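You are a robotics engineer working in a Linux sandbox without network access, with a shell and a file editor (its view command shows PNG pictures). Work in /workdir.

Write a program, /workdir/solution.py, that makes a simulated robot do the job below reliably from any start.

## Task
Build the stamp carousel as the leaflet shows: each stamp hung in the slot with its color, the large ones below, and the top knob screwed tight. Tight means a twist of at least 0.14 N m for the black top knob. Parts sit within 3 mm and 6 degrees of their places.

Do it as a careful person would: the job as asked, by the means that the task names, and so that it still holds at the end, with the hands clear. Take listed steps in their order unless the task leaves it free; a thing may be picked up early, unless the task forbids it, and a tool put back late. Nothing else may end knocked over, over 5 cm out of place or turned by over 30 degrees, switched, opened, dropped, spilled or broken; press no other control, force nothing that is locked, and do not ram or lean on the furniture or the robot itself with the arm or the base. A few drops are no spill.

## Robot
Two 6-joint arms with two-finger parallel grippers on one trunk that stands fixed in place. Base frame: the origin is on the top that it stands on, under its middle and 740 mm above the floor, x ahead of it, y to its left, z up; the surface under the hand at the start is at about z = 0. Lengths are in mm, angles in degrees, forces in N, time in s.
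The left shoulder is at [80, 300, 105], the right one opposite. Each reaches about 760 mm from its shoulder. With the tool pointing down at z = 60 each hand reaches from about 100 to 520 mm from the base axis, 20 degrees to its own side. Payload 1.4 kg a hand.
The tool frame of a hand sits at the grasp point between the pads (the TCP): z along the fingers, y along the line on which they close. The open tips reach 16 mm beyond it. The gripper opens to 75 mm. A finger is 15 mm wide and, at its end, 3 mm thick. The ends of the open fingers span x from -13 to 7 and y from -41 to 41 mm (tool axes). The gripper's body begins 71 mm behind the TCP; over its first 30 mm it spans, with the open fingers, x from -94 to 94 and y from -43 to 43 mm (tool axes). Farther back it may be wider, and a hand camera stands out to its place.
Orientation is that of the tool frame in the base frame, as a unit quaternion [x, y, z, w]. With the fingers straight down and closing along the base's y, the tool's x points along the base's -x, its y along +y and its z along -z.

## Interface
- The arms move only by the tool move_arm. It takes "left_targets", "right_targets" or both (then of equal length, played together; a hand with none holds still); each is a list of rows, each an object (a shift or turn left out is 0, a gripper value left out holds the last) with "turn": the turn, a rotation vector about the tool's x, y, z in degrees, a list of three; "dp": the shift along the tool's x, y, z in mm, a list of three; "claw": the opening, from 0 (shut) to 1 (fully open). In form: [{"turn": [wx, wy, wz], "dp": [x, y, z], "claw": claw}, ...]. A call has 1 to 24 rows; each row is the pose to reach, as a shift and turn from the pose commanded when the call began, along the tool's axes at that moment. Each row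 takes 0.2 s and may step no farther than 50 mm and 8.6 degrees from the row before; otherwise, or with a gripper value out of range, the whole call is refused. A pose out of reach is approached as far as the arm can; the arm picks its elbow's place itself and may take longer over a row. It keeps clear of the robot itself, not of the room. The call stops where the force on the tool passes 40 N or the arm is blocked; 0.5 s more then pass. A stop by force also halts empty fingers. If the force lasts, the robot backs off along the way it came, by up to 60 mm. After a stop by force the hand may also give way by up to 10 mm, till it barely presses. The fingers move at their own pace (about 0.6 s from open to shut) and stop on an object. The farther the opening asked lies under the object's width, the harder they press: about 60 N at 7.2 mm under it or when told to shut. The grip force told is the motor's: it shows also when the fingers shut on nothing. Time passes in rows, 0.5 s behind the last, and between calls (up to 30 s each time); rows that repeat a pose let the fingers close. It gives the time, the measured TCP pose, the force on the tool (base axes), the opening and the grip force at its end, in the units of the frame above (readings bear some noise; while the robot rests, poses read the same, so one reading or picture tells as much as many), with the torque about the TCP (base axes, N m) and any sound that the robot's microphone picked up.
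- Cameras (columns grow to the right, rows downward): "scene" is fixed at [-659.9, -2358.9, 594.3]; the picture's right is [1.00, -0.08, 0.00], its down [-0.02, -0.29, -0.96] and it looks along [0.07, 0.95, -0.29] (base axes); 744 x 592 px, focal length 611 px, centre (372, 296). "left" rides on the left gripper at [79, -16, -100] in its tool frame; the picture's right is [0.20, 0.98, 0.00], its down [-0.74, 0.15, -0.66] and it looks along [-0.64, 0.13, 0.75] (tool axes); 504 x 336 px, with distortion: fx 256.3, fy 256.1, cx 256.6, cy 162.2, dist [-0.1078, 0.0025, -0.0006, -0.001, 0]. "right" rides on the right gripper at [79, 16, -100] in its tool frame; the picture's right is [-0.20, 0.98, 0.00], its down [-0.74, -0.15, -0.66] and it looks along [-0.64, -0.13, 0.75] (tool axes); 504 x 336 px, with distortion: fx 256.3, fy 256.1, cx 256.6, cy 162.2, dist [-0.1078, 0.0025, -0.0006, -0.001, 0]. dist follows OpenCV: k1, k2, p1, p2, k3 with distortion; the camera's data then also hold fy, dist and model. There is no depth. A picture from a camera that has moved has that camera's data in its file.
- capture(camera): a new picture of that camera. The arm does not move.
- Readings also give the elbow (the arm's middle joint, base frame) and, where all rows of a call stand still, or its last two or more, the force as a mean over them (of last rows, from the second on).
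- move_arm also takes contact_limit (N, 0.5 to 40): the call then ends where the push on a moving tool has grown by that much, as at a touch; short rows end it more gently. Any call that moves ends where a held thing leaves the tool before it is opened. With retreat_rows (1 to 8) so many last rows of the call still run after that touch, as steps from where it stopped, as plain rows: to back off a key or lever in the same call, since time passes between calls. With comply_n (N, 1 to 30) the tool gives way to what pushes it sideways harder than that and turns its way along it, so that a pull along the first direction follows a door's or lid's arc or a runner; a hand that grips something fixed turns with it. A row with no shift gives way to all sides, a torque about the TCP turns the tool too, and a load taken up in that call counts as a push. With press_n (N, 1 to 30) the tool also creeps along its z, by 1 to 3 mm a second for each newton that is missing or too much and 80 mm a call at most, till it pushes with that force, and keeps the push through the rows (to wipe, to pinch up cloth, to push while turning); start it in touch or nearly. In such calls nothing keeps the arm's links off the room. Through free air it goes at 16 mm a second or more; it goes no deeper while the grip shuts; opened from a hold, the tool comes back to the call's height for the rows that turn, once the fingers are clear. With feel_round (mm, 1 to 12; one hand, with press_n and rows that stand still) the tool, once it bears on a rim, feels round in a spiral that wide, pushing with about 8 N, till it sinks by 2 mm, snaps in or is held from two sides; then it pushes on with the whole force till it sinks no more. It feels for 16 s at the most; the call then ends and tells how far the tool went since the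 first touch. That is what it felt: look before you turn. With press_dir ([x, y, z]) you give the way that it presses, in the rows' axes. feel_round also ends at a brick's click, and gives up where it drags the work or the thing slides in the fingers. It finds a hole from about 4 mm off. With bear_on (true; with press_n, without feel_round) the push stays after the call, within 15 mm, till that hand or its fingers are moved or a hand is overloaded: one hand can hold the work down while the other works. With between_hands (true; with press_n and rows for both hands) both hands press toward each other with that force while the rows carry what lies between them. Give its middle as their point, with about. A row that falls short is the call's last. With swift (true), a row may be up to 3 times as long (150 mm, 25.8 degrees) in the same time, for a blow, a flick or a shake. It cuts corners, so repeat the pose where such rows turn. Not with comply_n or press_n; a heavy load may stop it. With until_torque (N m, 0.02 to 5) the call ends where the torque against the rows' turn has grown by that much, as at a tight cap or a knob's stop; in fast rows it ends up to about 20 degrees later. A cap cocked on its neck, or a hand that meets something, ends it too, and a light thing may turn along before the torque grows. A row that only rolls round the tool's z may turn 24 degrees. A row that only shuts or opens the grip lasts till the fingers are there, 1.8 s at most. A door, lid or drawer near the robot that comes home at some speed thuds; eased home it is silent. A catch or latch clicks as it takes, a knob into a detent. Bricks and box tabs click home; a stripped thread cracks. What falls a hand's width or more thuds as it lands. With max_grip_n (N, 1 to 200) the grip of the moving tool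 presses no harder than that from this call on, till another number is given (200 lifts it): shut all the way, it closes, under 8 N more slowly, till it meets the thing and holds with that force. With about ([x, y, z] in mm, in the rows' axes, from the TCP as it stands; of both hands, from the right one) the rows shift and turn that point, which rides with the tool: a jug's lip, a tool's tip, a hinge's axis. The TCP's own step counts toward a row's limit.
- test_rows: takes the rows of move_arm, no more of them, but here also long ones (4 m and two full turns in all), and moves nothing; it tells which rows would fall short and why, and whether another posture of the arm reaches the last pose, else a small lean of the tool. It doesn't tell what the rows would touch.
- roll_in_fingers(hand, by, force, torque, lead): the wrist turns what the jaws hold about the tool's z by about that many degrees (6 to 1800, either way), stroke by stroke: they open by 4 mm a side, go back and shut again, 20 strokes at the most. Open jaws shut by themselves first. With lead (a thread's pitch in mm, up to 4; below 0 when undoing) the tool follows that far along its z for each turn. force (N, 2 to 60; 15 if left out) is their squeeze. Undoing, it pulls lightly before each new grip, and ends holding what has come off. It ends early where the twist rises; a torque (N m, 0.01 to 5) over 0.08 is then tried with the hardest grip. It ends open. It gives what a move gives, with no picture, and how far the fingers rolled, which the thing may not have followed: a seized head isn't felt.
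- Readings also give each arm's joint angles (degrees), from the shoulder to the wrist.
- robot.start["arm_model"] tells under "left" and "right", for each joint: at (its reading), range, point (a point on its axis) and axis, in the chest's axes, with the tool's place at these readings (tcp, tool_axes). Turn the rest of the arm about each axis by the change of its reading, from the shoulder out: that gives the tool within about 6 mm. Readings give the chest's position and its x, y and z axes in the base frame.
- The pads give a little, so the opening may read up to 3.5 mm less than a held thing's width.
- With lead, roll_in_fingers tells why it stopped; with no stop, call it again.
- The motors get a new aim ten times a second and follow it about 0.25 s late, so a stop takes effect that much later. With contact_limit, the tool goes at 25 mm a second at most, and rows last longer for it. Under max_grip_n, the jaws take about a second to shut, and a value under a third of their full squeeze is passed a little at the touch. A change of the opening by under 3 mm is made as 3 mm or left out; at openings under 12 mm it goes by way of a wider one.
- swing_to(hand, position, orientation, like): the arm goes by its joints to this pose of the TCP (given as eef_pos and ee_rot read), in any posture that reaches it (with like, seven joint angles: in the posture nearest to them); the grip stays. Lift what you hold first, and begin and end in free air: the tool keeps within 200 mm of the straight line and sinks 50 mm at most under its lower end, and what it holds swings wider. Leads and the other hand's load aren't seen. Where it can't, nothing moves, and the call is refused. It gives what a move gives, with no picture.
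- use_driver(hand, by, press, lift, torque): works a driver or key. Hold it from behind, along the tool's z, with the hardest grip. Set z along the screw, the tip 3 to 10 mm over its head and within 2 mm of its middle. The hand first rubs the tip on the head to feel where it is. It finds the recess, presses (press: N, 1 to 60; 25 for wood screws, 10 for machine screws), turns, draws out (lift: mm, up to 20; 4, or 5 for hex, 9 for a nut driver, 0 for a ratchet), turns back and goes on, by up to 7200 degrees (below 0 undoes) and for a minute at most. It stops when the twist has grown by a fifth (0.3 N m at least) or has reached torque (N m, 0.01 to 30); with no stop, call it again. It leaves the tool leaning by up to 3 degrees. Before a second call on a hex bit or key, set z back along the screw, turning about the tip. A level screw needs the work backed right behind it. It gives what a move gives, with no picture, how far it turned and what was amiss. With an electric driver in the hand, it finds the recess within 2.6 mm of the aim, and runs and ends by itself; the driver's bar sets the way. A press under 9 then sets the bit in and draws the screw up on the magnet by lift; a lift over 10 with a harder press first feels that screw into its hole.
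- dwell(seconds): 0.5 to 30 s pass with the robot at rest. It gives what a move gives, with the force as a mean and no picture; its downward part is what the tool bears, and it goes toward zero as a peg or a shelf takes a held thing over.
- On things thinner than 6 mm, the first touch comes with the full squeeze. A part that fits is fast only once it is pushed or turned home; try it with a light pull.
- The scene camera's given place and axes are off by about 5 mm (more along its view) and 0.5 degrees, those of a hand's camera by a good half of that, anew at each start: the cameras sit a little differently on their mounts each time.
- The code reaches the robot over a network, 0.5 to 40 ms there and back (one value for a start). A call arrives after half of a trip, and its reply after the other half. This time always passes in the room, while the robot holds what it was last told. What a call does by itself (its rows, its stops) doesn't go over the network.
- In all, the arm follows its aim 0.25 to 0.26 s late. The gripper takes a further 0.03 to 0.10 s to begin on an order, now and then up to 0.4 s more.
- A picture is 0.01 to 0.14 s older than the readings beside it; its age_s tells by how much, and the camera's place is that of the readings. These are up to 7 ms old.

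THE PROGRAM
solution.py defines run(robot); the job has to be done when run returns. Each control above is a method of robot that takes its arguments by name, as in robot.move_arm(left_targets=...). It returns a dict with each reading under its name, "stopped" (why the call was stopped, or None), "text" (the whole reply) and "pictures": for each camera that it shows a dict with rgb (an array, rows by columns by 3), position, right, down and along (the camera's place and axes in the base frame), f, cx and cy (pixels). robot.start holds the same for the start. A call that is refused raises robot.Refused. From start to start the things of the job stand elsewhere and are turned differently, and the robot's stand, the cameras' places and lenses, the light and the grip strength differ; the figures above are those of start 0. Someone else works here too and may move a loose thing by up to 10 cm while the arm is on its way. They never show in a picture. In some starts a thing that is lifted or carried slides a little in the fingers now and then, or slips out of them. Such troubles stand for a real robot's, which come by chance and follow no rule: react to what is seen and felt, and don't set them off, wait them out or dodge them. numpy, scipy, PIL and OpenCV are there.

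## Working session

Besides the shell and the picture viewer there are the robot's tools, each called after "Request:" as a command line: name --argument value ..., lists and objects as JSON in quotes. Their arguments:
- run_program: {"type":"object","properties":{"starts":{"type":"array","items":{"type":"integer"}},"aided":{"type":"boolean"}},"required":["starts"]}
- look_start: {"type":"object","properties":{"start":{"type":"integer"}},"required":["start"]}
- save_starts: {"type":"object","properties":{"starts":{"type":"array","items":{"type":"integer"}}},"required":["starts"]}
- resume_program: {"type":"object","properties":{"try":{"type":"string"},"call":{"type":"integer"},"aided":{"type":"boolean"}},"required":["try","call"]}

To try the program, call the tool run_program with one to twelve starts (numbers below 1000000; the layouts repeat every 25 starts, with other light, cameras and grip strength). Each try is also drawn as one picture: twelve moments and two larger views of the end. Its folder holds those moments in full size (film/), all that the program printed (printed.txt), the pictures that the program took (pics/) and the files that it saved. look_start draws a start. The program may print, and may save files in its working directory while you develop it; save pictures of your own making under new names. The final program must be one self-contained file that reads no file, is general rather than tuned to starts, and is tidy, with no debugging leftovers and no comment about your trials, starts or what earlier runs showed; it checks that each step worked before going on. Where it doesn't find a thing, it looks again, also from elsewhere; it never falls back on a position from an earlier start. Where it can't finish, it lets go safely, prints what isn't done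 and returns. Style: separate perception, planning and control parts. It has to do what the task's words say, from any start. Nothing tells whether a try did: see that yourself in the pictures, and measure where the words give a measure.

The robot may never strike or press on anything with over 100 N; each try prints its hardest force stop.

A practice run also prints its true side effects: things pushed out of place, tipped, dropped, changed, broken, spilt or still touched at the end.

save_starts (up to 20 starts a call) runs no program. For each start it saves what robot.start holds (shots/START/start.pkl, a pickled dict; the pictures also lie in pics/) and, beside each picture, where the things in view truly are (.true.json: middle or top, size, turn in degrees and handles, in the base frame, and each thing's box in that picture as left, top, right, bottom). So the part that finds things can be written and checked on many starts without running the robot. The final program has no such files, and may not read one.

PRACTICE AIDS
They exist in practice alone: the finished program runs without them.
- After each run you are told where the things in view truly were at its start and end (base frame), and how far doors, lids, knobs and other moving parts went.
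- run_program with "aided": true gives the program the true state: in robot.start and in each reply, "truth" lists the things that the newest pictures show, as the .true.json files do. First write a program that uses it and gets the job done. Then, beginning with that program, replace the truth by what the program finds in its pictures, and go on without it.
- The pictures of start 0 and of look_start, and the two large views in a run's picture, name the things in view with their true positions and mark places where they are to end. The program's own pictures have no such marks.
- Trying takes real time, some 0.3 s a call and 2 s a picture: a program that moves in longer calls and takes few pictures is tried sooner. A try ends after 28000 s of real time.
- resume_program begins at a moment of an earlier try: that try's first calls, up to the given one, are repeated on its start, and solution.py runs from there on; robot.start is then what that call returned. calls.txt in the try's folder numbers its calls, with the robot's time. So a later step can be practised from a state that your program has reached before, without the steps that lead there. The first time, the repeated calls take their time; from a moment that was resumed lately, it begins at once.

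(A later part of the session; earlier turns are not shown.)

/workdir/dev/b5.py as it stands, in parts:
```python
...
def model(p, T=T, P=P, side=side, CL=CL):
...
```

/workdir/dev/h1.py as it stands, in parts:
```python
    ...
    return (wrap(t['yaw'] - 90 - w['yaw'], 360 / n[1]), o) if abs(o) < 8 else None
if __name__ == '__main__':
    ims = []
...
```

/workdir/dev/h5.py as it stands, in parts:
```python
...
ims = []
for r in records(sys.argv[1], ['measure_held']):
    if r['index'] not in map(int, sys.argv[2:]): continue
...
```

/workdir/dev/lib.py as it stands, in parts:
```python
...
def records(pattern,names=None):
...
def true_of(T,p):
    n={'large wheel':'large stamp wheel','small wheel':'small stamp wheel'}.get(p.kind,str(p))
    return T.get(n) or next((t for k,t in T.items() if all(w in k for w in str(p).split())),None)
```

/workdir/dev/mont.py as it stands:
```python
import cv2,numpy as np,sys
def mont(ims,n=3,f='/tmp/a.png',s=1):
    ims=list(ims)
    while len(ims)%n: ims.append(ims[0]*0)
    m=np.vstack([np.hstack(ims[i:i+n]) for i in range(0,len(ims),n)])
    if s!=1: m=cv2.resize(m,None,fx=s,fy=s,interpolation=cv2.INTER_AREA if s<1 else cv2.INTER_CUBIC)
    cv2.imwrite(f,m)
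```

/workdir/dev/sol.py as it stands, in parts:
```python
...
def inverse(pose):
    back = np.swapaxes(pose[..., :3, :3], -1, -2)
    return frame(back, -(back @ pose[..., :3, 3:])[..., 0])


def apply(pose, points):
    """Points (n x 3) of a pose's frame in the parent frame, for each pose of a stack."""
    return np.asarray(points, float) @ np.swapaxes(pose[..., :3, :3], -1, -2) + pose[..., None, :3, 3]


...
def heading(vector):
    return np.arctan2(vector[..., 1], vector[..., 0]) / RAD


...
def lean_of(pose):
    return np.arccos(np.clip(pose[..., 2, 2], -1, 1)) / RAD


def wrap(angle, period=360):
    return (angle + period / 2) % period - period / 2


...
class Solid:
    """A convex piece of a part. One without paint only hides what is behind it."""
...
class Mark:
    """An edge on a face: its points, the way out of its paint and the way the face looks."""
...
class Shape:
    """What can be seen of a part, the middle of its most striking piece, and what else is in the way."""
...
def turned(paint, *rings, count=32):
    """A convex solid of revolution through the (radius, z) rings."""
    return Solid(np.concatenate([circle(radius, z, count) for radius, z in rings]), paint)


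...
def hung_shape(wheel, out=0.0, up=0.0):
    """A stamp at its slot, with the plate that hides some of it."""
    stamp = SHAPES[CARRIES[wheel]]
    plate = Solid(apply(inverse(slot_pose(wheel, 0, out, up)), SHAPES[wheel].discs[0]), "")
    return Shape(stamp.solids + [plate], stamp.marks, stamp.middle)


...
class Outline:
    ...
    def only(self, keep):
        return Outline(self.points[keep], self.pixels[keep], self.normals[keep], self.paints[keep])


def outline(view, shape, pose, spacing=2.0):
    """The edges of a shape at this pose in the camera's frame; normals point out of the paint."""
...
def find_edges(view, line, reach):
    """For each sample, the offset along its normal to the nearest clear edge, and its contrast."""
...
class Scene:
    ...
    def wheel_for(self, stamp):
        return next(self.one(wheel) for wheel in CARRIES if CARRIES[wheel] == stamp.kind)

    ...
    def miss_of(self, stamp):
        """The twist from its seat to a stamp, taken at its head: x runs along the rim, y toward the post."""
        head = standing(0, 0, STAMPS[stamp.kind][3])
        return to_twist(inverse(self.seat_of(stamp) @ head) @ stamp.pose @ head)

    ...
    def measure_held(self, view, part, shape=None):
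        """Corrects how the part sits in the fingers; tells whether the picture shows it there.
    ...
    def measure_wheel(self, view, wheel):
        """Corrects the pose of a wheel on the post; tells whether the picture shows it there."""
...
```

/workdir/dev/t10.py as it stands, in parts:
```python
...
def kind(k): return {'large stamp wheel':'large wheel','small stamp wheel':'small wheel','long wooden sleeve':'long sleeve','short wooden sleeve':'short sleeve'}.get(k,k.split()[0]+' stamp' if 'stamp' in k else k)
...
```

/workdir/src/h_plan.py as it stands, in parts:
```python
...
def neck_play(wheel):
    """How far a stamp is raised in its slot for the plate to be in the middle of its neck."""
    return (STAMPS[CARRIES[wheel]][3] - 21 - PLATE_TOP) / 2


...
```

View /tmp/a.png

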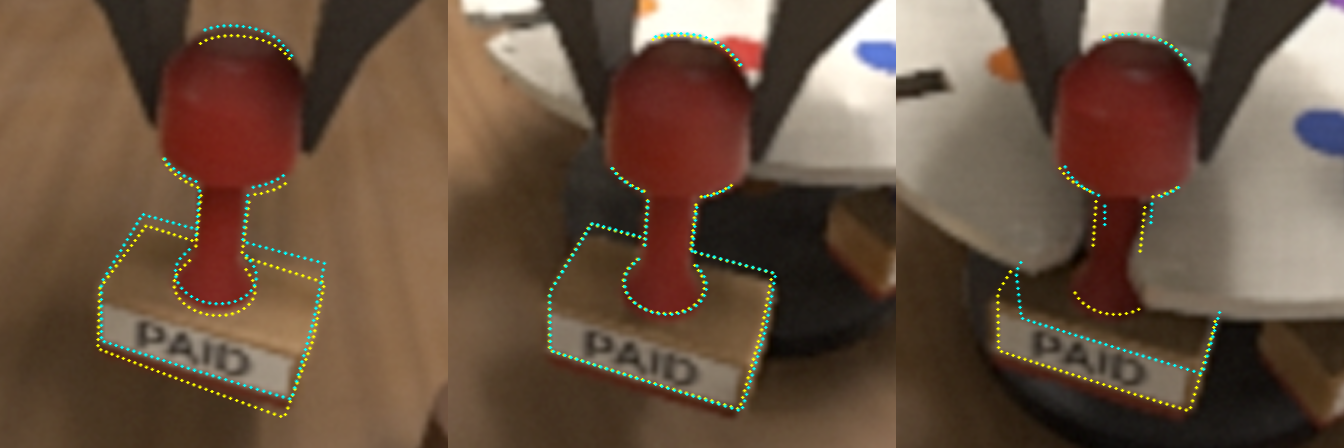

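```bash
cd /workdir/dev; cat > h6.py <<'EOF'
from lib import *
import lib, collections
def close_shape(kind, G):
    hl, hw, hr, hb = STAMPS[kind]; hl += G['dl']; hw += G['dw']
    handle = [turned("handle", (7.5, G['top']), (NECK, 21))] + SHAPES[kind].solids[2:]
    solids = [Solid(box((-hl + G['in'], hl - G['in']), (-hw + G['in'], hw - G['in']), (0, G['rub'])), "rubber"), Solid(box((-hl, hl), (-hw, hw), (G['rub'], G['top'])), "wood")] + handle
    x, z = np.linspace(-1, 1, int(hl)) * (hl - 2.5), np.linspace(G['lb'] + 1.5, G['lt'] - 1.5, 6)
    def mark(xs, ys, zs, out, facing, paint):
        p = box(xs, ys, zs); return Mark(p, np.tile(out, (len(p), 1)).astype(float), np.tile(facing, (len(p), 1)).astype(float), paint)
    f = [0, -1, 0]; yl = [-hw - G['lo']]
    marks = [mark(x, yl, [G['lt']], UP, f, 'label'), mark(x, yl, [G['lb']], -UP, f, 'label'), mark([hl - G['le']], yl, z, [1, 0, 0], f, 'label'), mark([G['le'] - hl], yl, z, [-1, 0, 0], f, 'label')]
    if G['edges']:
        y = np.linspace(-1, 1, int(hw)) * (hw - 2)
        marks += [mark(x, [hw], [G['te']], UP, [0, 1, 0], 'edge'), mark([hl], y, [G['te']], UP, [1, 0, 0], 'edge'), mark([-hl], y, [G['te']], UP, [-1, 0, 0], 'edge')]
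    return Shape(solids, marks, hb + 8)
_outline = lib.outline
NEAR = [2.2]
def outline2(view, shape, pose, spacing=2.0):
    line = _outline(view, shape, pose, spacing); lab = line.paints == 'label'
    if not lab.any(): return line
    d = line.pixels[:, None] - line.pixels[lab]
    close = (np.linalg.norm(d, axis=2) < NEAR[0] + 0.6) & (abs(line.normals @ line.normals[lab].T) > 0.7)
    return line.only(lab | ~close.any(1))
lib.outline = outline2
DATA = []
for r in records('0[23][0-9]_*', ['measure_held']):
    S, p = r['S'], r['part']
    if p.kind not in STAMPS or not r['flag'] or r['run'].split('/')[-1][:3] < '026': continue
    t, w = true_of(r['truth'], p), true_of(r['truth'], S.wheel_for(p))
    if not (t and w): continue
    n = WHEELS[S.wheel_for(p).kind]; d = np.subtract(t['centre'], w['centre']); o = np.hypot(*d[:2]) - n[0] + SEAT_INSET
    if not 28 < o < 45 or abs(d[2]) > 25: continue
    try: v = r['view']()
    except Exception: continue
    if not S.measure_wheel(v, S.wheel_for(p)): continue
    DATA.append((r, v, p.place.offset.copy(), wrap(t['yaw'] - 90 - w['yaw'], 360 / n[1]), o, t['tilt']))
G0 = dict(dl=0, dw=0, top=14.6, rub=2.4, lt=13.0, lb=3.1, le=1.0, lo=0.1, te=14.3, edges=1); G0['in'] = 0.6
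def evaluate(G, show=True):
    res = []; cls = collections.defaultdict(list)
    for r, v, offset, yaw, o, tilt in DATA:
        S, p = r['S'], r['part']; p.place.offset = offset.copy(); p.label = 50; w = S.wheel_for(p)
        base = hung_shape(w.kind, SLOT_MOUTH, neck_play(w.kind))
        if G: c = close_shape(p.kind, G); shape = Shape(c.solids + base.solids[-1:], c.marks, c.middle)
        else: shape = base
        ok = S.measure_held(v, p, shape); miss = S.miss_of(p); pose = inverse(v.model.mount) @ p.place.offset
        line = lib.outline(v, shape, pose); off, con = find_edges(v, line, 2)
        eye = heading(inverse(pose)[:3, 3]); cen = apply(inverse(w.pose) @ p.pose, [[0, 0, 30]])[0]
        res.append((p.kind[0] == 'l', wrap(miss[5] - yaw), np.mean((abs(off) < .8) & (con > 5)), eye, len(off), np.hypot(*cen[:2]) - WHEELS[w.kind][0] + SEAT_INSET - o, lean_of(p.pose) - tilt))
        for pt, paint, of, co in zip(line.points, line.paints, off, con):
            if co > 8: cls[p.kind[0], paint, round(pt[2]) if paint != 'handle' and min(abs(pt[2] - z) for z in (0, G['rub'], G['top'], G['lt'], G['lb'], G['te'])) < .01 else -1].append(of) if G else 0
    res = np.array(res)
    for big in (1, 0):
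        x = res[res[:, 0] == big]; print('  LS'[2 + 1 - big], len(x), f'yaw mean {x[:,1].mean():.2f} rms {np.sqrt(np.mean(x[:,1]**2)):.2f} max {abs(x[:,1]).max():.1f} sup {x[:,2].mean():.2f} min {x[:,2].min():.2f} out {x[:,5].mean():.1f} sd {x[:,5].std():.2f} lean sd {x[:,6].std():.1f}', end=' |')
    print()
    if show and G: print({k: (len(v), round(float(np.median(v)), 2)) for k, v in sorted(cls.items())})
    return res
if __name__ == '__main__':
    evaluate(None); evaluate(G0); evaluate({**G0, 'edges': 0}, 0)
EOF
time python3 h6.py
```

```text
L 53 yaw mean 0.03 rms 1.09 max 3.3 sup 0.80 min 0.59 out -1.1 sd 0.97 lean sd 0.9 |S 27 yaw mean -0.75 rms 3.07 max 14.7 sup 0.82 min 0.60 out 0.1 sd 0.65 lean sd 0.8 |
L 53 yaw mean -0.04 rms 1.27 max 2.9 sup 0.72 min 0.58 out -1.0 sd 0.80 lean sd 0.9 |S 27 yaw mean -0.26 rms 4.78 max 21.8 sup 0.69 min 0.55 out 0.3 sd 0.76 lean sd 1.2 |
{('l', 'edge', 14): (384, -0.1), ('l', 'handle', -1): (3616, -0.07), ('l', 'label', -1): (261, -0.38), ('l', 'label', 3): (386, -0.02), ('l', 'label', 13): (400, -0.41), ('l', 'rubber', -1): (15, 0.49), ('l', 'rubber', 0): (726, -0.02), ('l', 'wood', -1): (452, 0.11), ('l', 'wood', 2): (1096, 0.28), ('l', 'wood', 3): (4, 0.01), ('l', 'wood', 13): (1, 1.1), ('l', 'wood', 15): (1484, 0.24), ('s', 'edge', 14): (201, 0.03), ('s', 'handle', -1): (1527, -0.02), ('s', 'label', -1): (126, -0.11), ('s', 'label', 3): (141, -0.06), ('s', 'label', 13): (136, -0.25), ('s', 'rubber', -1): (15, 0.09), ('s', 'rubber', 0): (366, 0.9), ('s', 'wood', -1): (287, 0.16), ('s', 'wood', 2): (432, 0.09), ('s', 'wood', 3): (2, -0.33), ('s', 'wood', 14): (1, -0.22), ('s', 'wood', 15): (370, 0.31)}
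L 53 yaw mean 0.08 rms 1.23 max 3.1 sup 0.73 min 0.55 out -1.0 sd 0.77 lean sd 0.8 |S 27 yaw mean -0.33 rms 4.42 max 20.2 sup 0.71 min 0.58 out 0.3 sd 0.75 lean sd 1.2 |
real	0m30.508s
user	0m30.340s
sys	0m0.276s
```

```bash
cd /workdir; ls; wc -l src/*; cat mk.sh; ls dev; cat src/a_geometry.py src/b_arm.py
```

```text
dev
mk.sh
pics
runs
shots
solution.py
src
start0
   115 src/a_geometry.py
   124 src/b_arm.py
   151 src/c_parts.py
   195 src/d_view.py
    87 src/e_map.py
   167 src/f_find.py
   319 src/f_scene.py
   193 src/g_space.py
   429 src/h_plan.py
   169 src/k_control.py
   341 src/l_skills.py
   199 src/m_job.py
  2489 total
#!/bin/bash
# mk.sh final | dev [resume.pkl]
cd /workdir
if [ "$1" = final ]; then cat src/[a-y]_*.py > solution.py; exit; fi
cat src/[a-y]_*.py dev/tail.py > dev/sol.py
echo "RESUME = ${2:+'$2'}${2:+ or }None" >> dev/sol.py

printf 'import sys\nsys.path.insert(0, "/workdir/dev")\nfrom sol import run\n' > solution.py
V5.pkl
__pycache__
an7.py
an7b.py
an7c.py
b1.py
b2.py
b3.py
b4.py
b5.py
body.pkl
body.py
body2.pkl
cal6.pkl
cal6b.pkl
cam.py
drv.py
e3.py
e4.py
e5.py
ed.py
errfit.py
ex.py
fing.pkl
fing.py
fing2.py
gn.py
h1.py
h2.py
h3.py
h4.py
h5.py
h6.py
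kin.py
lib.py
meas.py
mont.py
p1.py
p2.py
p3.py
pv.py
q1.py
rec.py
s1.py
sol.py
t1.py
t10.py
t11.py
t12.py
t13.py
t14.py
t15.py
t16.py
t17.py
t18.py
t19.py
t2.py
t20.py
t21.py
t22.py
t23.py
t3.py
t4.py
t5.py
t6.py
t7.py
t8.py
t9.py
tail.py
tr.sh
trace.txt
wheelfit.py
y1.py
y2.py
y3.py
z1.py
z2.py
z3.py
z4.py
z5.py
import copy
import functools
import itertools
from contextlib import contextmanager, suppress
from dataclasses import dataclass, field, replace

import cv2
import numpy as np
from scipy.optimize import linear_sum_assignment
from scipy.spatial.transform import Rotation

# ======================================================================================
# Geometry. Lengths are in mm, angles in degrees; poses are 4 x 4 matrices (or stacks).
# ======================================================================================

RAD = np.pi / 180
UP = np.array([0.0, 0.0, 1.0])


def rot(axis, angle):
    """Rotation matrices about the axis 0, 1 or 2, for one angle or an array of them."""
    angle = np.asarray(angle, float) * RAD
    i, j = (axis + 1) % 3, (axis + 2) % 3
    matrix = np.zeros(angle.shape + (3, 3))
    matrix[..., axis, axis] = 1
    matrix[..., i, i] = matrix[..., j, j] = np.cos(angle)
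    matrix[..., j, i] = np.sin(angle)
    matrix[..., i, j] = -np.sin(angle)
    return matrix


def frame(rotation=np.eye(3), position=(0.0, 0.0, 0.0)):
    rotation, position = np.asarray(rotation, float), np.asarray(position, float)
    pose = np.zeros(np.broadcast_shapes(rotation.shape[:-2], position.shape[:-1]) + (4, 4))
    pose[..., :3, :3] = rotation
    pose[..., :3, 3] = position
    pose[..., 3, 3] = 1
    return pose


def standing(x, y, z=0.0, yaw=0.0):
    return frame(rot(2, yaw), np.stack(np.broadcast_arrays(x, y, z), -1))


def inverse(pose):
    back = np.swapaxes(pose[..., :3, :3], -1, -2)
    return frame(back, -(back @ pose[..., :3, 3:])[..., 0])


def apply(pose, points):
    """Points (n x 3) of a pose's frame in the parent frame, for each pose of a stack."""
    return np.asarray(points, float) @ np.swapaxes(pose[..., :3, :3], -1, -2) + pose[..., None, :3, 3]


def shifted(pose, shift):
    return frame(pose[..., :3, :3], pose[..., :3, 3] + shift)


def from_twist(twist):
    """The pose for a shift and a rotation vector, given as six numbers."""
    return frame(Rotation.from_rotvec(twist[..., 3:], degrees=True).as_matrix(), twist[..., :3])


def to_twist(pose):
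    return np.concatenate([pose[..., :3, 3], Rotation.from_matrix(pose[..., :3, :3]).as_rotvec(degrees=True)], -1)


def gap(a, b):
    """Distance and angle between two poses."""
    twist = to_twist(inverse(a) @ b)
    return np.linalg.norm(twist[:3]), np.linalg.norm(twist[3:])


def between(a, b, shares):
    """Poses on the straight way from a to b."""
    return a @ from_twist(np.outer(shares, to_twist(inverse(a) @ b)))


def heading(vector):
    return np.arctan2(vector[..., 1], vector[..., 0]) / RAD


def direction(angle):
    return rot(2, angle)[..., 0]


def yaw_of(pose):
    return heading(pose[..., :3, 0])


def lean_of(pose):
    return np.arccos(np.clip(pose[..., 2, 2], -1, 1)) / RAD


def wrap(angle, period=360):
    return (angle + period / 2) % period - period / 2


def unit(vectors):
    return vectors / np.maximum(np.linalg.norm(vectors, axis=-1, keepdims=True), 1e-9)


def circle(radius, z=0.0, count=32, centre=(0.0, 0.0)):
    return direction(np.arange(count) * 360 / count) * radius + [centre[0], centre[1], z]


def box(x, y, z):
    return np.array(list(itertools.product(x, y, z)), float)


def column(points):
    """The upright cylinder (x, y, radius, bottom, top) around the points."""
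    centre = (points.min(0) + points.max(0)) / 2
    return np.r_[centre[:2], np.linalg.norm(points[:, :2] - centre[:2], axis=1).max(),
                 points[:, 2].min(), points[:, 2].max()]


# ======================================================================================
# The arms. Joints are counted so that both arms are alike, each in the frame of its base.
# ======================================================================================

SIDES = {"left": 1, "right": -1}
JOINT_LOW = np.array([-148.0, -88.0, 2.0, -88.0, -88.0, -118.0])
JOINT_HIGH = np.array([148.0, 118.0, 175.0, 88.0, 88.0, 118.0])
JOINT_LEVERS = np.array([7, 7, 6, 4, 4, 2.5])
SHOULDER = np.array([20.0, 0.0, 105.0])
UPPER_ARM, FOREARM, FOREARM_BEND, WRIST = 264.0, 252.24, 13.76, 74.0
TOOL_OFFSET = np.array([44.0, 0.0, 166.3])
FULL_OPENING, SHUT = 75.0, 3.0
# A finger, layer by layer in the tool's frame: z, its least x and its thickness.
FINGER = np.array([(-64, -56, 26), (-45, -58, 21.5), (-12, -29, 7.5), (1.5, -17, 5.2), (16, -3, 2.7)])
FINGER_EDGE = 7.5


def arm_base(hand):
    return standing(60.0, 300.0 * SIDES[hand])


def links(joints):
    """The shoulder, elbow, forearm's end and wrist, and the pose of the tool."""
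    q = np.moveaxis(np.asarray(joints, float), -1, 0)
    swivel = rot(2, q[0])
    palm = swivel @ rot(1, q[1] + q[2] + q[3])
    shoulder = swivel @ SHOULDER
    elbow = shoulder + (swivel @ rot(1, q[1]))[..., 2] * UPPER_ARM
    knuckle = elbow + (swivel @ rot(1, q[1] + q[2] - FOREARM_BEND))[..., 2] * FOREARM
    wrist = knuckle + palm[..., 2] * WRIST
    rotation = palm @ rot(0, q[4]) @ rot(2, q[5])
    return np.stack([shoulder, elbow, knuckle, wrist], -2), frame(rotation, wrist + rotation @ TOOL_OFFSET)


def solve_joints(pose):
    """The joints for a pose of the tool, elbow up; NaN where the arm is too short."""
    wrist = pose[..., :3, 3] - pose[..., :3, :3] @ TOOL_OFFSET
    swivel = heading(wrist)
    turn = rot(2, -swivel) @ pose[..., :3, :3]
    pitch = np.arctan2(turn[..., 0, 2], turn[..., 2, 2]) / RAD % 360
    out = np.hypot(wrist[..., 0], wrist[..., 1]) - SHOULDER[0] - WRIST * np.sin(pitch * RAD)
    up = wrist[..., 2] - SHOULDER[2] - WRIST * np.cos(pitch * RAD)
    cosine = (out ** 2 + up ** 2 - UPPER_ARM ** 2 - FOREARM ** 2) / (2 * UPPER_ARM * FOREARM)
    bend = np.arccos(np.where(abs(cosine) < 1, cosine, np.nan))
    lift = (np.arctan2(out, up) - np.arctan2(FOREARM * np.sin(bend), UPPER_ARM + FOREARM * cosine)) / RAD
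    elbow = bend / RAD + FOREARM_BEND
    sway = np.arcsin(np.clip(-turn[..., 1, 2], -1, 1)) / RAD
    roll = np.arctan2(turn[..., 1, 0], turn[..., 1, 1]) / RAD
    return np.stack([swivel, lift, elbow, pitch - lift - elbow, sway, roll], -1)


def joint_room(joints):
    """How far the joints are from their nearest limit; negative where there is no solution."""
    return np.nan_to_num(np.minimum(joints - JOINT_LOW, JOINT_HIGH - joints).min(-1), nan=-90)


def gravity_load(joints, own=1.0, payload=0.0):
    """The torque in N m on each joint from the arm's own weight and from a payload in kg."""
    points, tool = links(joints)
    shoulder, elbow, knuckle, wrist = np.moveaxis(points, -2, 0)
    weights = [((shoulder + elbow) / 2, 1.2), ((elbow + knuckle) / 2, 1.0), (knuckle, 0.4), (wrist, 0.4),
               (wrist + 60 * tool[..., :3, 2], 0.6)]
    weights = [(centre, own * mass) for centre, mass in weights] + [(tool[..., :3, 3], payload)]
    pitch_axis = rot(2, joints[..., 0])[..., 1]
    sway_axis = np.cross(pitch_axis, wrist - knuckle) / WRIST
    load = np.zeros(joints.shape)
    for joint, pivot, axis, first in ((1, shoulder, pitch_axis, 0), (2, elbow, pitch_axis, 1),
                                      (3, knuckle, pitch_axis, 3), (4, wrist, sway_axis, 4)):
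        moment = sum((centre - pivot) * mass for centre, mass in weights[first:]) * 9.81e-3
        load[..., joint] = moment[..., 0] * axis[..., 1] - moment[..., 1] * axis[..., 0]
    return load


def finger_hulls(opening):
    corners = np.array([corner for z, back, thick in FINGER for corner in
                        ((back, 0, z), (back, 3, z), (FINGER_EDGE, 0, z), (FINGER_EDGE, thick, z))])
    return [(corners + [0, opening / 2, 0]) * [1, side, 1] for side in (-1, 1)]


def tool_pose(position, yaw, tilt):
    """The tool pointing down, then tilted toward the heading yaw; the jaws close level."""
    return frame(rot(2, yaw) @ rot(1, 180 - np.asarray(tilt, float)), position)


class ArmModel:
    """Where the tool and its camera truly are for given readings of the joints."""

    BASE, OFFSET, FLEX, PLAY, MOUNT = (slice(start, start + 6) for start in range(0, 30, 6))
    USUAL = np.r_[np.zeros(12), 0, 0.04, 0.04, 0.3, 0.75, 0, -0.18, -0.05, -0.05, -0.05, -0.14, -0.1, np.zeros(6)]
    SPREAD = np.r_[15, 10, 5, 1.5, 1.5, 0.01, 2, 2, 2, 4, 3, 3, 0.001, 0.03, 0.03, 0.3, 0.4, 0.001,
                   0.08, 0.06, 0.06, 0.08, 0.08, 0.08, 2.5, 2.5, 2.5, 0.4, 0.4, 0.4]

    def __init__(self, hand, errors=USUAL):
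        self.hand = hand
        self.revise(errors)

    def revise(self, errors):
        side = SIDES[self.hand]
        axes = np.c_[[0.203 * side, 0.979, 0], [-0.739, 0.152 * side, -0.656], [-0.642, 0.134 * side, 0.755]]
        mount = frame(Rotation.from_matrix(axes).as_matrix(), [79, -16 * side, -100])
        self.errors = errors
        self.base = arm_base(self.hand) @ from_twist(errors[self.BASE])
        self.mount = mount @ from_twist(errors[self.MOUNT])

    def _slip(self, joints, sense):
        errors = self.errors
        return errors[self.OFFSET] + errors[self.FLEX] * gravity_load(joints) + errors[self.PLAY] * sense

    def links(self, joints, sense=0.0):
        """sense is, for each joint, the way that its motor last pushed (-1 to 1)."""
        points, tool = links(joints + self._slip(joints, sense))
        return apply(self.base, points), self.base @ tool

    def tool(self, joints, sense=0.0):
        return self.links(joints, sense)[1]

    def camera(self, joints, sense=0.0):
        return self.tool(joints, sense) @ self.mount

    def joints(self, pose, sense=0.0):
        true = solve_joints(inverse(self.base) @ pose)
        return true - self._slip(true - self.errors[self.OFFSET], sense)
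```

```bash
cd /workdir; cat src/c_parts.py src/d_view.py src/e_map.py
```

```text
# ======================================================================================
# The kit. A part's frame is on its axis, in its underside, with z up.
# ======================================================================================

@dataclass
class Solid:
    """A convex piece of a part. One without paint only hides what is behind it."""
    points: np.ndarray
    paint: str

    def may_hide(self, other, eye):
        """Pieces are stacked along z, so the one on the eye's side of their border is in front."""
        low, high = self.points[:, 2].min(), self.points[:, 2].max()
        if low >= other.points[:, 2].max() - 0.01:
            return eye[2] > low
        return high <= other.points[:, 2].min() + 0.01 and eye[2] < high


@dataclass
class Mark:
    """An edge on a face: its points, the way out of its paint and the way the face looks."""
    points: np.ndarray
    outward: np.ndarray
    facing: np.ndarray
    paint: str


@dataclass
class Shape:
    """What can be seen of a part, the middle of its most striking piece, and what else is in the way."""
    solids: list
    marks: list
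    middle: float
    discs: list = field(default_factory=list)

    @property
    def bulk(self):
        return [solid.points for solid in self.solids] + self.discs

    @property
    def points(self):
        return np.concatenate(self.bulk)

    def cloud(self):
        """Points all through the part, near enough together to stand for it in tests of room."""
        points = np.concatenate([(share * hull[:, None] + (1 - share) * hull).reshape(-1, 3)
                                 for share in (1, 0.75, 0.5) for hull in self.bulk])
        return points[np.unique(points // max(9, self.radius / 5), axis=0, return_index=True)[1]]

    @property
    def radius(self):
        return np.linalg.norm(self.points[:, :2], axis=1).max()


def turned(paint, *rings, count=32):
    """A convex solid of revolution through the (radius, z) rings."""
    return Solid(np.concatenate([circle(radius, z, count) for radius, z in rings]), paint)


def ring(paint, radius, z, count=16, centre=(0.0, 0.0)):
    return Mark(circle(radius, z, count, centre), circle(1, 0, count), np.tile(UP, (count, 1)), paint)


BORE, NECK, BLOCK_TOP, PLATE_TOP, HUB_RADIUS, HUB_TOP = 4.5, 4.2, 15.3, 4.0, 12.0, 30.0
SLOT_HALF_WIDTH, SLOT_DEPTH, SEAT_INSET, DOT_RADIUS, DOT_INSET = 5.25, 23.25, 18.5, 8.5, 40.5
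FOOT_RADIUS, FOOT_TOP, POST_RADIUS, POST_TOP, KNOB_START, PITCH = 60.0, 18.0, 4.0, 208.0, 204.0, 1.25


def stamp_shape(half_length, half_width, head_radius, head_bottom):
    top = head_bottom + 18.5
    return Shape([Solid(box((-half_length, half_length), (-half_width, half_width), (0, BLOCK_TOP)), "wood"),
                  turned("handle", (7.5, BLOCK_TOP), (NECK, 21)),
                  turned("handle", (NECK, 21), (NECK, head_bottom)),
                  turned("handle", (head_radius, head_bottom), (head_radius, top - 5.6),
                         (0.78 * head_radius, top - 1.7), (0.65 * head_radius, top))], [], head_bottom + 8)


def wheel_shape(radius, slots):
    marks = [ring("bore", BORE, HUB_TOP), ring("plate", HUB_RADIUS, HUB_TOP, 24)]
    rim = direction(np.linspace(9, 360 / slots - 9, 12))
    flank = np.linspace(radius - SLOT_DEPTH + 5, radius - 7, 5)
    edges = np.concatenate([rim * radius, box(flank, [-SLOT_HALF_WIDTH], [0]), box(flank, [SLOT_HALF_WIDTH], [0]),
                            box([radius - SLOT_DEPTH], (-1.5, 0, 1.5), [0])]) + PLATE_TOP * UP
    outward = np.concatenate([rim, [[0, 1, 0]] * 5, [[0, -1, 0]] * 5, [[1, 0, 0]] * 3])
    for turn in rot(2, np.arange(slots) * 360 / slots):
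        marks.append(ring("dot", DOT_RADIUS, PLATE_TOP, 16, turn[:2, 0] * (radius - DOT_INSET)))
        marks.append(Mark(edges @ turn.T, outward @ turn.T, np.tile(UP, (len(edges), 1)), "plate"))
    plate = turned("", (radius, 0), (radius, PLATE_TOP), (0.7 * radius, 0), (0.4 * radius, 0)).points
    return Shape([turned("", (HUB_RADIUS, PLATE_TOP), (HUB_RADIUS, HUB_TOP - 0.1))], marks, PLATE_TOP, [plate])


def tube_shape(paint, radius, height):
    return Shape([turned(paint, (radius, 0), (radius, height))], [ring("bore", BORE, height)], 0.6 * height)


STAMPS = {"large stamp": (18.5, 10, 11.5, 44.6), "small stamp": (12, 7.9, 9.5, 38.6)}
WHEELS = {"large wheel": (87.5, 8), "small wheel": (70.0, 6)}
SHAPES = {**{kind: stamp_shape(*sizes) for kind, sizes in STAMPS.items()},
          **{kind: wheel_shape(*sizes) for kind, sizes in WHEELS.items()},
          "long sleeve": tube_shape("walnut", 11, 65), "short sleeve": tube_shape("walnut", 11, 45),
          "collar": tube_shape("brass", 14, 8),
          "knob": Shape([turned("black", (9, 0), (9, 15)), turned("black", (15, 15), (15, 26.3), (11.4, 29.3))], [], 22),
          "foot": Shape([turned("iron", (FOOT_RADIUS, 0), (FOOT_RADIUS, 8.4), (54, 10), (12, FOOT_TOP), count=64)],
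                        [], 8, [turned("", (POST_RADIUS, FOOT_TOP), (POST_RADIUS, POST_TOP)).points])}
COLORS = {"red": (178, 50, 43), "orange": (211, 110, 36), "yellow": (211, 175, 41), "green": (67, 139, 65),
          "blue": (56, 84, 182), "teal": (50, 165, 160), "purple": (112, 66, 158), "pink": (229, 146, 177),
          "black": (40, 40, 40)}
LARGE_COLORS = ("red", "orange", "yellow", "green", "blue", "teal", "purple", "pink")
SMALL_COLORS = ("red", "orange", "yellow", "green", "blue", "black")
PALETTES = {"large stamp": LARGE_COLORS, "large wheel": LARGE_COLORS,
            "small stamp": SMALL_COLORS, "small wheel": SMALL_COLORS}
COUNTS = {kind: len(PALETTES[kind]) if kind in STAMPS else 1 for kind in SHAPES}
# The leaflet: what goes on the post, in order, at which height, and which stamps a wheel carries.
SEATS = {"long sleeve": 18.0, "large wheel": 83.0, "short sleeve": 113.0, "small wheel": 158.0,
         "collar": 188.0, "knob": 196.0}
CARRIES = {"large wheel": "large stamp", "small wheel": "small stamp"}


def toppled(kind, spin, balance):
    """A part on its side with its middle over the origin: turned by spin about its axis, then tipped
    until the point of its axis at the height balance is as low as it gets."""
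    shape = SHAPES[kind]
    poses = frame(rot(1, np.arange(60, 120, 0.5)) @ rot(2, spin)) @ standing(0, 0, -shape.middle)
    poses = shifted(poses, -apply(poses, shape.points)[..., 2].min(1)[:, None] * UP)
    return poses[np.argmin(apply(poses, [balance * UP])[:, 0, 2])]


LYING = {**{kind: [toppled(kind, spin, 24) for spin in (0, 90)] for kind in STAMPS},
         **{kind: [toppled(kind, 0, 24)] for kind in ("long sleeve", "short sleeve")},
         "knob": [toppled("knob", 0, balance) for balance in (10, 20)]}


def rests_of(kind):
    """The ways in which a part can rest on the table, the two upright ones first."""
    return [rest @ turn for rest in [np.eye(4), *LYING.get(kind, ())] for turn in standing(0, 0, 0, [0, 180])]


def slot_pose(wheel, angle, out=0.0, up=0.0):
    """A stamp in the frame of a wheel of this kind: in the slot at that angle, its label outward."""
    radius, head_bottom = WHEELS[wheel][0], STAMPS[CARRIES[wheel]][3]
    return standing(0, 0, 0, angle) @ standing(radius - SEAT_INSET + out, 0, PLATE_TOP - head_bottom + up, 90)


def hung_shape(wheel, out=0.0, up=0.0):
    """A stamp at its slot, with the plate that hides some of it."""
    stamp = SHAPES[CARRIES[wheel]]
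    plate = Solid(apply(inverse(slot_pose(wheel, 0, out, up)), SHAPES[wheel].discs[0]), "")
    return Shape(stamp.solids + [plate], stamp.marks, stamp.middle)


# ======================================================================================
# Perception: pictures, outlines and fitting a shape to a picture
# ======================================================================================

class View:
    """A picture of a hand camera and how its arm stood. Points are given in the camera's frame."""

    def __init__(self, picture, model, joints, sense, opening):
        self.model, self.joints, self.sense = model, joints, sense
        self.rgb = picture["rgb"].astype(np.float32)
        self.light = (self.rgb / 255) ** 2.2
        self.size = np.array(self.rgb.shape[1::-1])
        self.focal = np.array([picture["f"], picture.get("fy", picture["f"])], float)
        self.centre = np.array([picture["cx"], picture["cy"]], float)
        self.lens = np.array(picture.get("dist", np.zeros(5)), float)
        self.hidden = np.zeros(self.rgb.shape[:2], np.uint8)
        for hull in finger_hulls(opening):
            self.cover(self.hidden, apply(inverse(model.mount), hull), 4)
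        self.hidden[int(0.78 * self.size[1]):, int(0.12 * self.size[0]):int(0.88 * self.size[0])] = 1

    @property
    def pose(self):
        return self.model.camera(self.joints, self.sense)

    def project(self, points):
        """Pixels of the points; what is far outside the picture stays outside."""
        flat = points[..., :2] / np.maximum(points[..., 2:], 1.0)
        x, y = flat[..., 0], flat[..., 1]
        k1, k2, p1, p2, k3 = self.lens
        r2 = np.minimum(x * x + y * y, 2.6)
        scale = 1 + r2 * (k1 + r2 * (k2 + r2 * k3))
        near = r2 < 2.6
        bent = np.stack([x * scale + near * (2 * p1 * x * y + p2 * (r2 + 2 * x * x)),
                         y * scale + near * (2 * p2 * x * y + p1 * (r2 + 2 * y * y))], -1)
        return np.clip(bent * self.focal + self.centre, -5000, 5000)

    def locate(self, points):
        """Pixels of points that are given in the base frame, and their distances."""
        local = apply(inverse(self.pose), points.reshape(-1, 3)).reshape(points.shape)
        return np.where(local[..., 2:] > 20, self.project(local), -5000), np.linalg.norm(local, axis=-1)

    def sample(self, pixels, image=None):
        """Colors (or the values of another image of this size) at the pixels."""
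        image = self.rgb if image is None else image
        shape = pixels.shape[:-1] + image.shape[2:]
        count = pixels.size // 2
        grid = np.zeros((count // 512 + 1, 512, 2), np.float32)
        grid.reshape(-1, 2)[:count] = pixels.reshape(-1, 2)
        values = cv2.remap(image, grid, None, cv2.INTER_LINEAR, borderMode=cv2.BORDER_REPLICATE)
        return values.reshape((-1,) + image.shape[2:])[:count].reshape(shape)

    def shows(self, pixels, border=3):
        inside = np.all((pixels >= border) & (pixels < self.size - 1 - border), -1)
        at = np.clip(np.rint(pixels), 0, self.size - 1).astype(int)
        return inside & (self.hidden[at[..., 1], at[..., 0]] == 0)

    def cover(self, mask, points, margin=2):
        """Paints the convex hull of the points into the mask."""
        if points[:, 2].min() > 5:
            hull = cv2.convexHull(np.rint(self.project(points)).astype(np.int32))
            cv2.fillConvexPoly(mask, hull, 1)
            if margin:
                cv2.polylines(mask, [hull], True, 1, 2 * margin)

    def without(self, hulls, margin=2):
        """The same view with these convex things hidden as well."""
        other = copy.copy(self)
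        other.hidden = self.hidden.copy()
        for points in hulls:
            self.cover(other.hidden, points, margin)
        return other


@dataclass
class Outline:
    """Samples of a shape's visible edges: where they are on the shape and in the picture."""
    points: np.ndarray
    pixels: np.ndarray
    normals: np.ndarray
    paints: np.ndarray

    def only(self, keep):
        return Outline(self.points[keep], self.pixels[keep], self.normals[keep], self.paints[keep])


def outline(view, shape, pose, spacing=2.0):
    """The edges of a shape at this pose in the camera's frame; normals point out of the paint."""
    eye = inverse(pose)[:3, 3]
    hulls, parts = [], []
    for solid in shape.solids:
        pixels = view.project(apply(pose, solid.points))
        order = cv2.convexHull(pixels.astype(np.float32), returnPoints=False)[:, 0]
        corners = pixels[order]
        sides = np.roll(corners, -1, 0) - corners
        normals = unit(sides[:, ::-1] * [1, -1])
        hulls.append((corners, normals))
        if solid.paint:
            ends = np.r_[0, np.cumsum(np.linalg.norm(sides, axis=1))]
            count = int(np.clip(ends[-1] / spacing, 12, 160))
            along = np.interp((np.arange(count) + 0.5) / count * ends[-1], ends, np.arange(len(ends)))
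            side = np.minimum(along.astype(int), len(order) - 1)
            first, second = solid.points[order[side]], solid.points[np.roll(order, -1)[side]]
            parts.append((solid, first + (second - first) * (along - side)[:, None], normals[side]))
    for mark in shape.marks:
        seen = np.sum(unit(eye - mark.points) * mark.facing, 1) > 0.12
        points = mark.points[seen]
        step = view.project(apply(pose, points + 0.1 * np.cross(mark.facing, mark.outward)[seen]))
        pixels = view.project(apply(pose, points))
        normals = unit((step - pixels)[:, ::-1] * [1, -1])
        outward = view.project(apply(pose, points + 0.1 * mark.outward[seen])) - pixels
        parts.append((mark, points, normals * np.sign(np.sum(normals * outward, 1))[:, None]))
    kept = []
    for owner, points, normals in parts:
        pixels = view.project(apply(pose, points))
        keep = view.shows(pixels) & (apply(pose, points)[:, 2] > 20)
        for solid, (corners, sides) in zip(shape.solids, hulls):
            if solid is not owner and (solid.paint == owner.paint or solid.may_hide(owner, eye)):
                keep &= (pixels @ sides.T - np.sum(corners * sides, 1)).max(1, initial=-1) > 1.0
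        kept.append((points[keep], pixels[keep], normals[keep], np.full(keep.sum(), owner.paint, object)))
    return Outline(*(np.concatenate(column) for column in zip(*kept)))


def find_edges(view, line, reach):
    """For each sample, the offset along its normal to the nearest clear edge, and its contrast."""
    steps = np.arange(-reach - 2, reach + 2.01, 0.5)
    light = view.sample(line.pixels[:, None] + line.normals[:, None] * steps[:, None], view.light)
    shade = 255 * light ** (1 / 2.2)
    slope = np.linalg.norm(shade[:, 2:] - shade[:, :-2], axis=2)
    steps = steps[1:-1]
    peak = np.zeros(slope.shape, bool)
    peak[:, 3:-3] = (slope[:, 3:-3] >= slope[:, 2:-4]) & (slope[:, 3:-3] >= slope[:, 4:-2])
    merit = peak * slope / (slope + 15) * np.exp(-0.5 * (steps / reach) ** 2)
    best, each = merit.argmax(1), np.arange(len(merit))
    contrast = np.where(merit.max(1) > 0, slope[each, best], 0)
    rise = light[:, 2:] - light[:, :-2]
    rise = np.sum(rise * unit(rise[each, best])[:, None], 2) * (abs(steps - steps[best, None]) <= 1.5)
    weight = np.maximum(rise - 0.55 * rise.max(1, keepdims=True), 0)
    return (weight * steps).sum(1) / np.maximum(weight.sum(1), 1e-9), contrast


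@dataclass
class Fit:
    """A shape's pose in the camera's frame and how well the picture supports it.

    pull is the twist by which the picture alone would move the pose on, and surprise tells how
    far the pose is from its prior, as a sum of squares in units of the slack.
    """
    pose: np.ndarray
    information: np.ndarray
    pull: np.ndarray
    support: float
    samples: int
    surprise: float = 0.0

    @property
    def merit(self):
        return self.support - 0.004 * self.surprise


def fit_shape(view, shape, pose, slack, reaches=(5, 3, 2, 1.5), prior=None, pivot=np.eye(4)):
    """Moves the pose onto the picture's edges.

    slack gives how far the prior pose may be off, along and about the axes of a pivot on the shape.
    """
    prior = pose if prior is None else prior
    nudges = from_twist(0.01 * np.eye(6))
    scaled = to_twist(inverse(pivot) @ nudges @ pivot) / 0.01 / slack
    stiffness = scaled @ scaled.T
    for reach in reaches:
        line = outline(view, shape, pose)
        if len(line.points) < 10:
            return Fit(pose, np.zeros((6, 6)), np.zeros(6), 0.0, 0)
        offsets, contrast = find_edges(view, line, reach)
        moved = view.project(apply(pose @ nudges, line.points))
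        jacobian = np.sum((moved - line.pixels) * line.normals, 2).T / 0.01
        trust = contrast ** 2 / (contrast ** 2 + 8.0 ** 2) / 0.5 ** 2
        away, step = to_twist(inverse(prior) @ pose), np.zeros(6)
        for scale in np.geomspace(reach * 0.6, max(0.35, reach * 0.15), 5):
            weight = trust / (1 + ((offsets - jacobian @ step) / scale) ** 2) ** 2
            information = jacobian.T @ (jacobian * weight[:, None])
            step = np.linalg.solve(information + stiffness, jacobian.T @ (weight * offsets) - stiffness @ away)
        pose = pose @ from_twist(step)
    support = np.mean((abs(offsets - jacobian @ step) < 0.8) & (contrast > 5))
    pull = np.linalg.solve(information + 0.01 * np.eye(6), jacobian.T @ (weight * (offsets - jacobian @ step)))
    return Fit(pose, information, pull, support, len(offsets), (away + step) @ stiffness @ (away + step))


def best_fit(fits, enough):
    """The best of these fits, which are made one by one until one is good enough."""
    best = next(fits)
    while best.merit < enough and (fit := next(fits, None)):
        best = max(best, fit, key=lambda fit: fit.merit)
    return best


# ======================================================================================
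# Perception: one map of the table and the errors of both arms, from all that was seen
# ======================================================================================

class Place:
    """Where a part rested for a while: its x, y and yaw are refined as it is seen."""

    def __init__(self, pose, rest=np.eye(4)):
        level = pose @ inverse(rest)
        self.values, self.rest = np.r_[level[:2, 3], yaw_of(level)], rest

    @property
    def pose(self):
        return standing(*self.values[:2], 0, self.values[2]) @ self.rest


class Attached:
    """Where a part is that rides on something else with a pose: a hand, the post or a wheel."""

    def __init__(self, base, offset):
        self.base, self.offset = base, offset

    @property
    def pose(self):
        return self.base.pose @ self.offset


class Sighting:
    """The fit of a part at a place in one picture."""

    FLOOR = np.diag(np.square([0.3, 0.3, 0.3, 0.12, 0.12, 0.12]))

    def __init__(self, view, fit, place):
        self.model, self.joints, self.sense = view.model, view.joints, view.sense
        self.back, self.pull, self.place, self.rest = inverse(fit.pose), fit.pull, place, place.rest
        spread = np.linalg.inv(0.25 * fit.information + 1e-4 * np.eye(6)) + self.FLOOR
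        self.scale = np.linalg.inv(np.linalg.cholesky(spread))


class Map:
    def __init__(self):
        self.models = {hand: ArmModel(hand) for hand in SIDES}
        self.sightings = []

    def knows(self, model):
        """Whether this arm's camera has seen enough to tell how the arm truly stands."""
        return len({tuple(sighting.joints) for sighting in self.sightings if sighting.model is model}) >= 3

    @staticmethod
    def _misses(model, sightings):
        """How far each sighting lies from the map, in units of its own uncertainty, and the
        slopes of that by the model's errors and by the place's values."""
        joints, senses, backs, pulls, scales, rests, values = map(np.array, zip(*[
            (one.joints, one.sense, one.back, one.pull, one.scale, one.rest, one.place.values) for one in sightings]))

        def misses(errors, values):
            cameras = ArmModel(model.hand, errors).camera(joints, senses)
            seen = inverse(cameras) @ standing(values[:, 0], values[:, 1], 0, values[:, 2]) @ rests
            return np.einsum("nij,nj->ni", scales, to_twist(backs @ seen) - pulls)

        now = misses(model.errors, values)
        nudged = [misses(model.errors + row[:-3], values + row[-3:]) for row in 0.001 * np.eye(len(model.errors) + 3)]
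        return now, np.moveaxis(nudged - now, 0, -1) / 0.001

    def adjust(self, tolerances=(3,)):
        """Refines places and arm models; sightings far beyond the tolerance count for little."""
        places = list(dict.fromkeys(sighting.place for sighting in self.sightings))
        count = len(ArmModel.USUAL)
        index = {place: 2 * count + 3 * number + np.arange(3) for number, place in enumerate(places)}
        firmness = np.r_[np.tile(ArmModel.SPREAD, 2) ** -2.0, np.full(3 * len(places), 1e-4)]
        for tolerance in tolerances:
            normal, moment = np.diag(firmness), np.zeros(len(firmness))
            for first, model in zip((0, count), self.models.values()):
                moment[first:first + count] = (ArmModel.USUAL - model.errors) / ArmModel.SPREAD ** 2
                own = [sighting for sighting in self.sightings if sighting.model is model]
                for sighting, miss, slope in zip(own, *self._misses(model, own)) if own else ():
                    used = np.r_[first:first + count, index[sighting.place]]
                    weight = 1 / (1 + miss @ miss / tolerance ** 2)
                    normal[np.ix_(used, used)] += weight * slope.T @ slope
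                    moment[used] -= weight * slope.T @ miss
            step = np.linalg.solve(normal, moment)
            for first, model in zip((0, count), self.models.values()):
                model.revise(model.errors + step[first:first + count])
            for place in places:
                place.values = place.values + step[index[place]]
```

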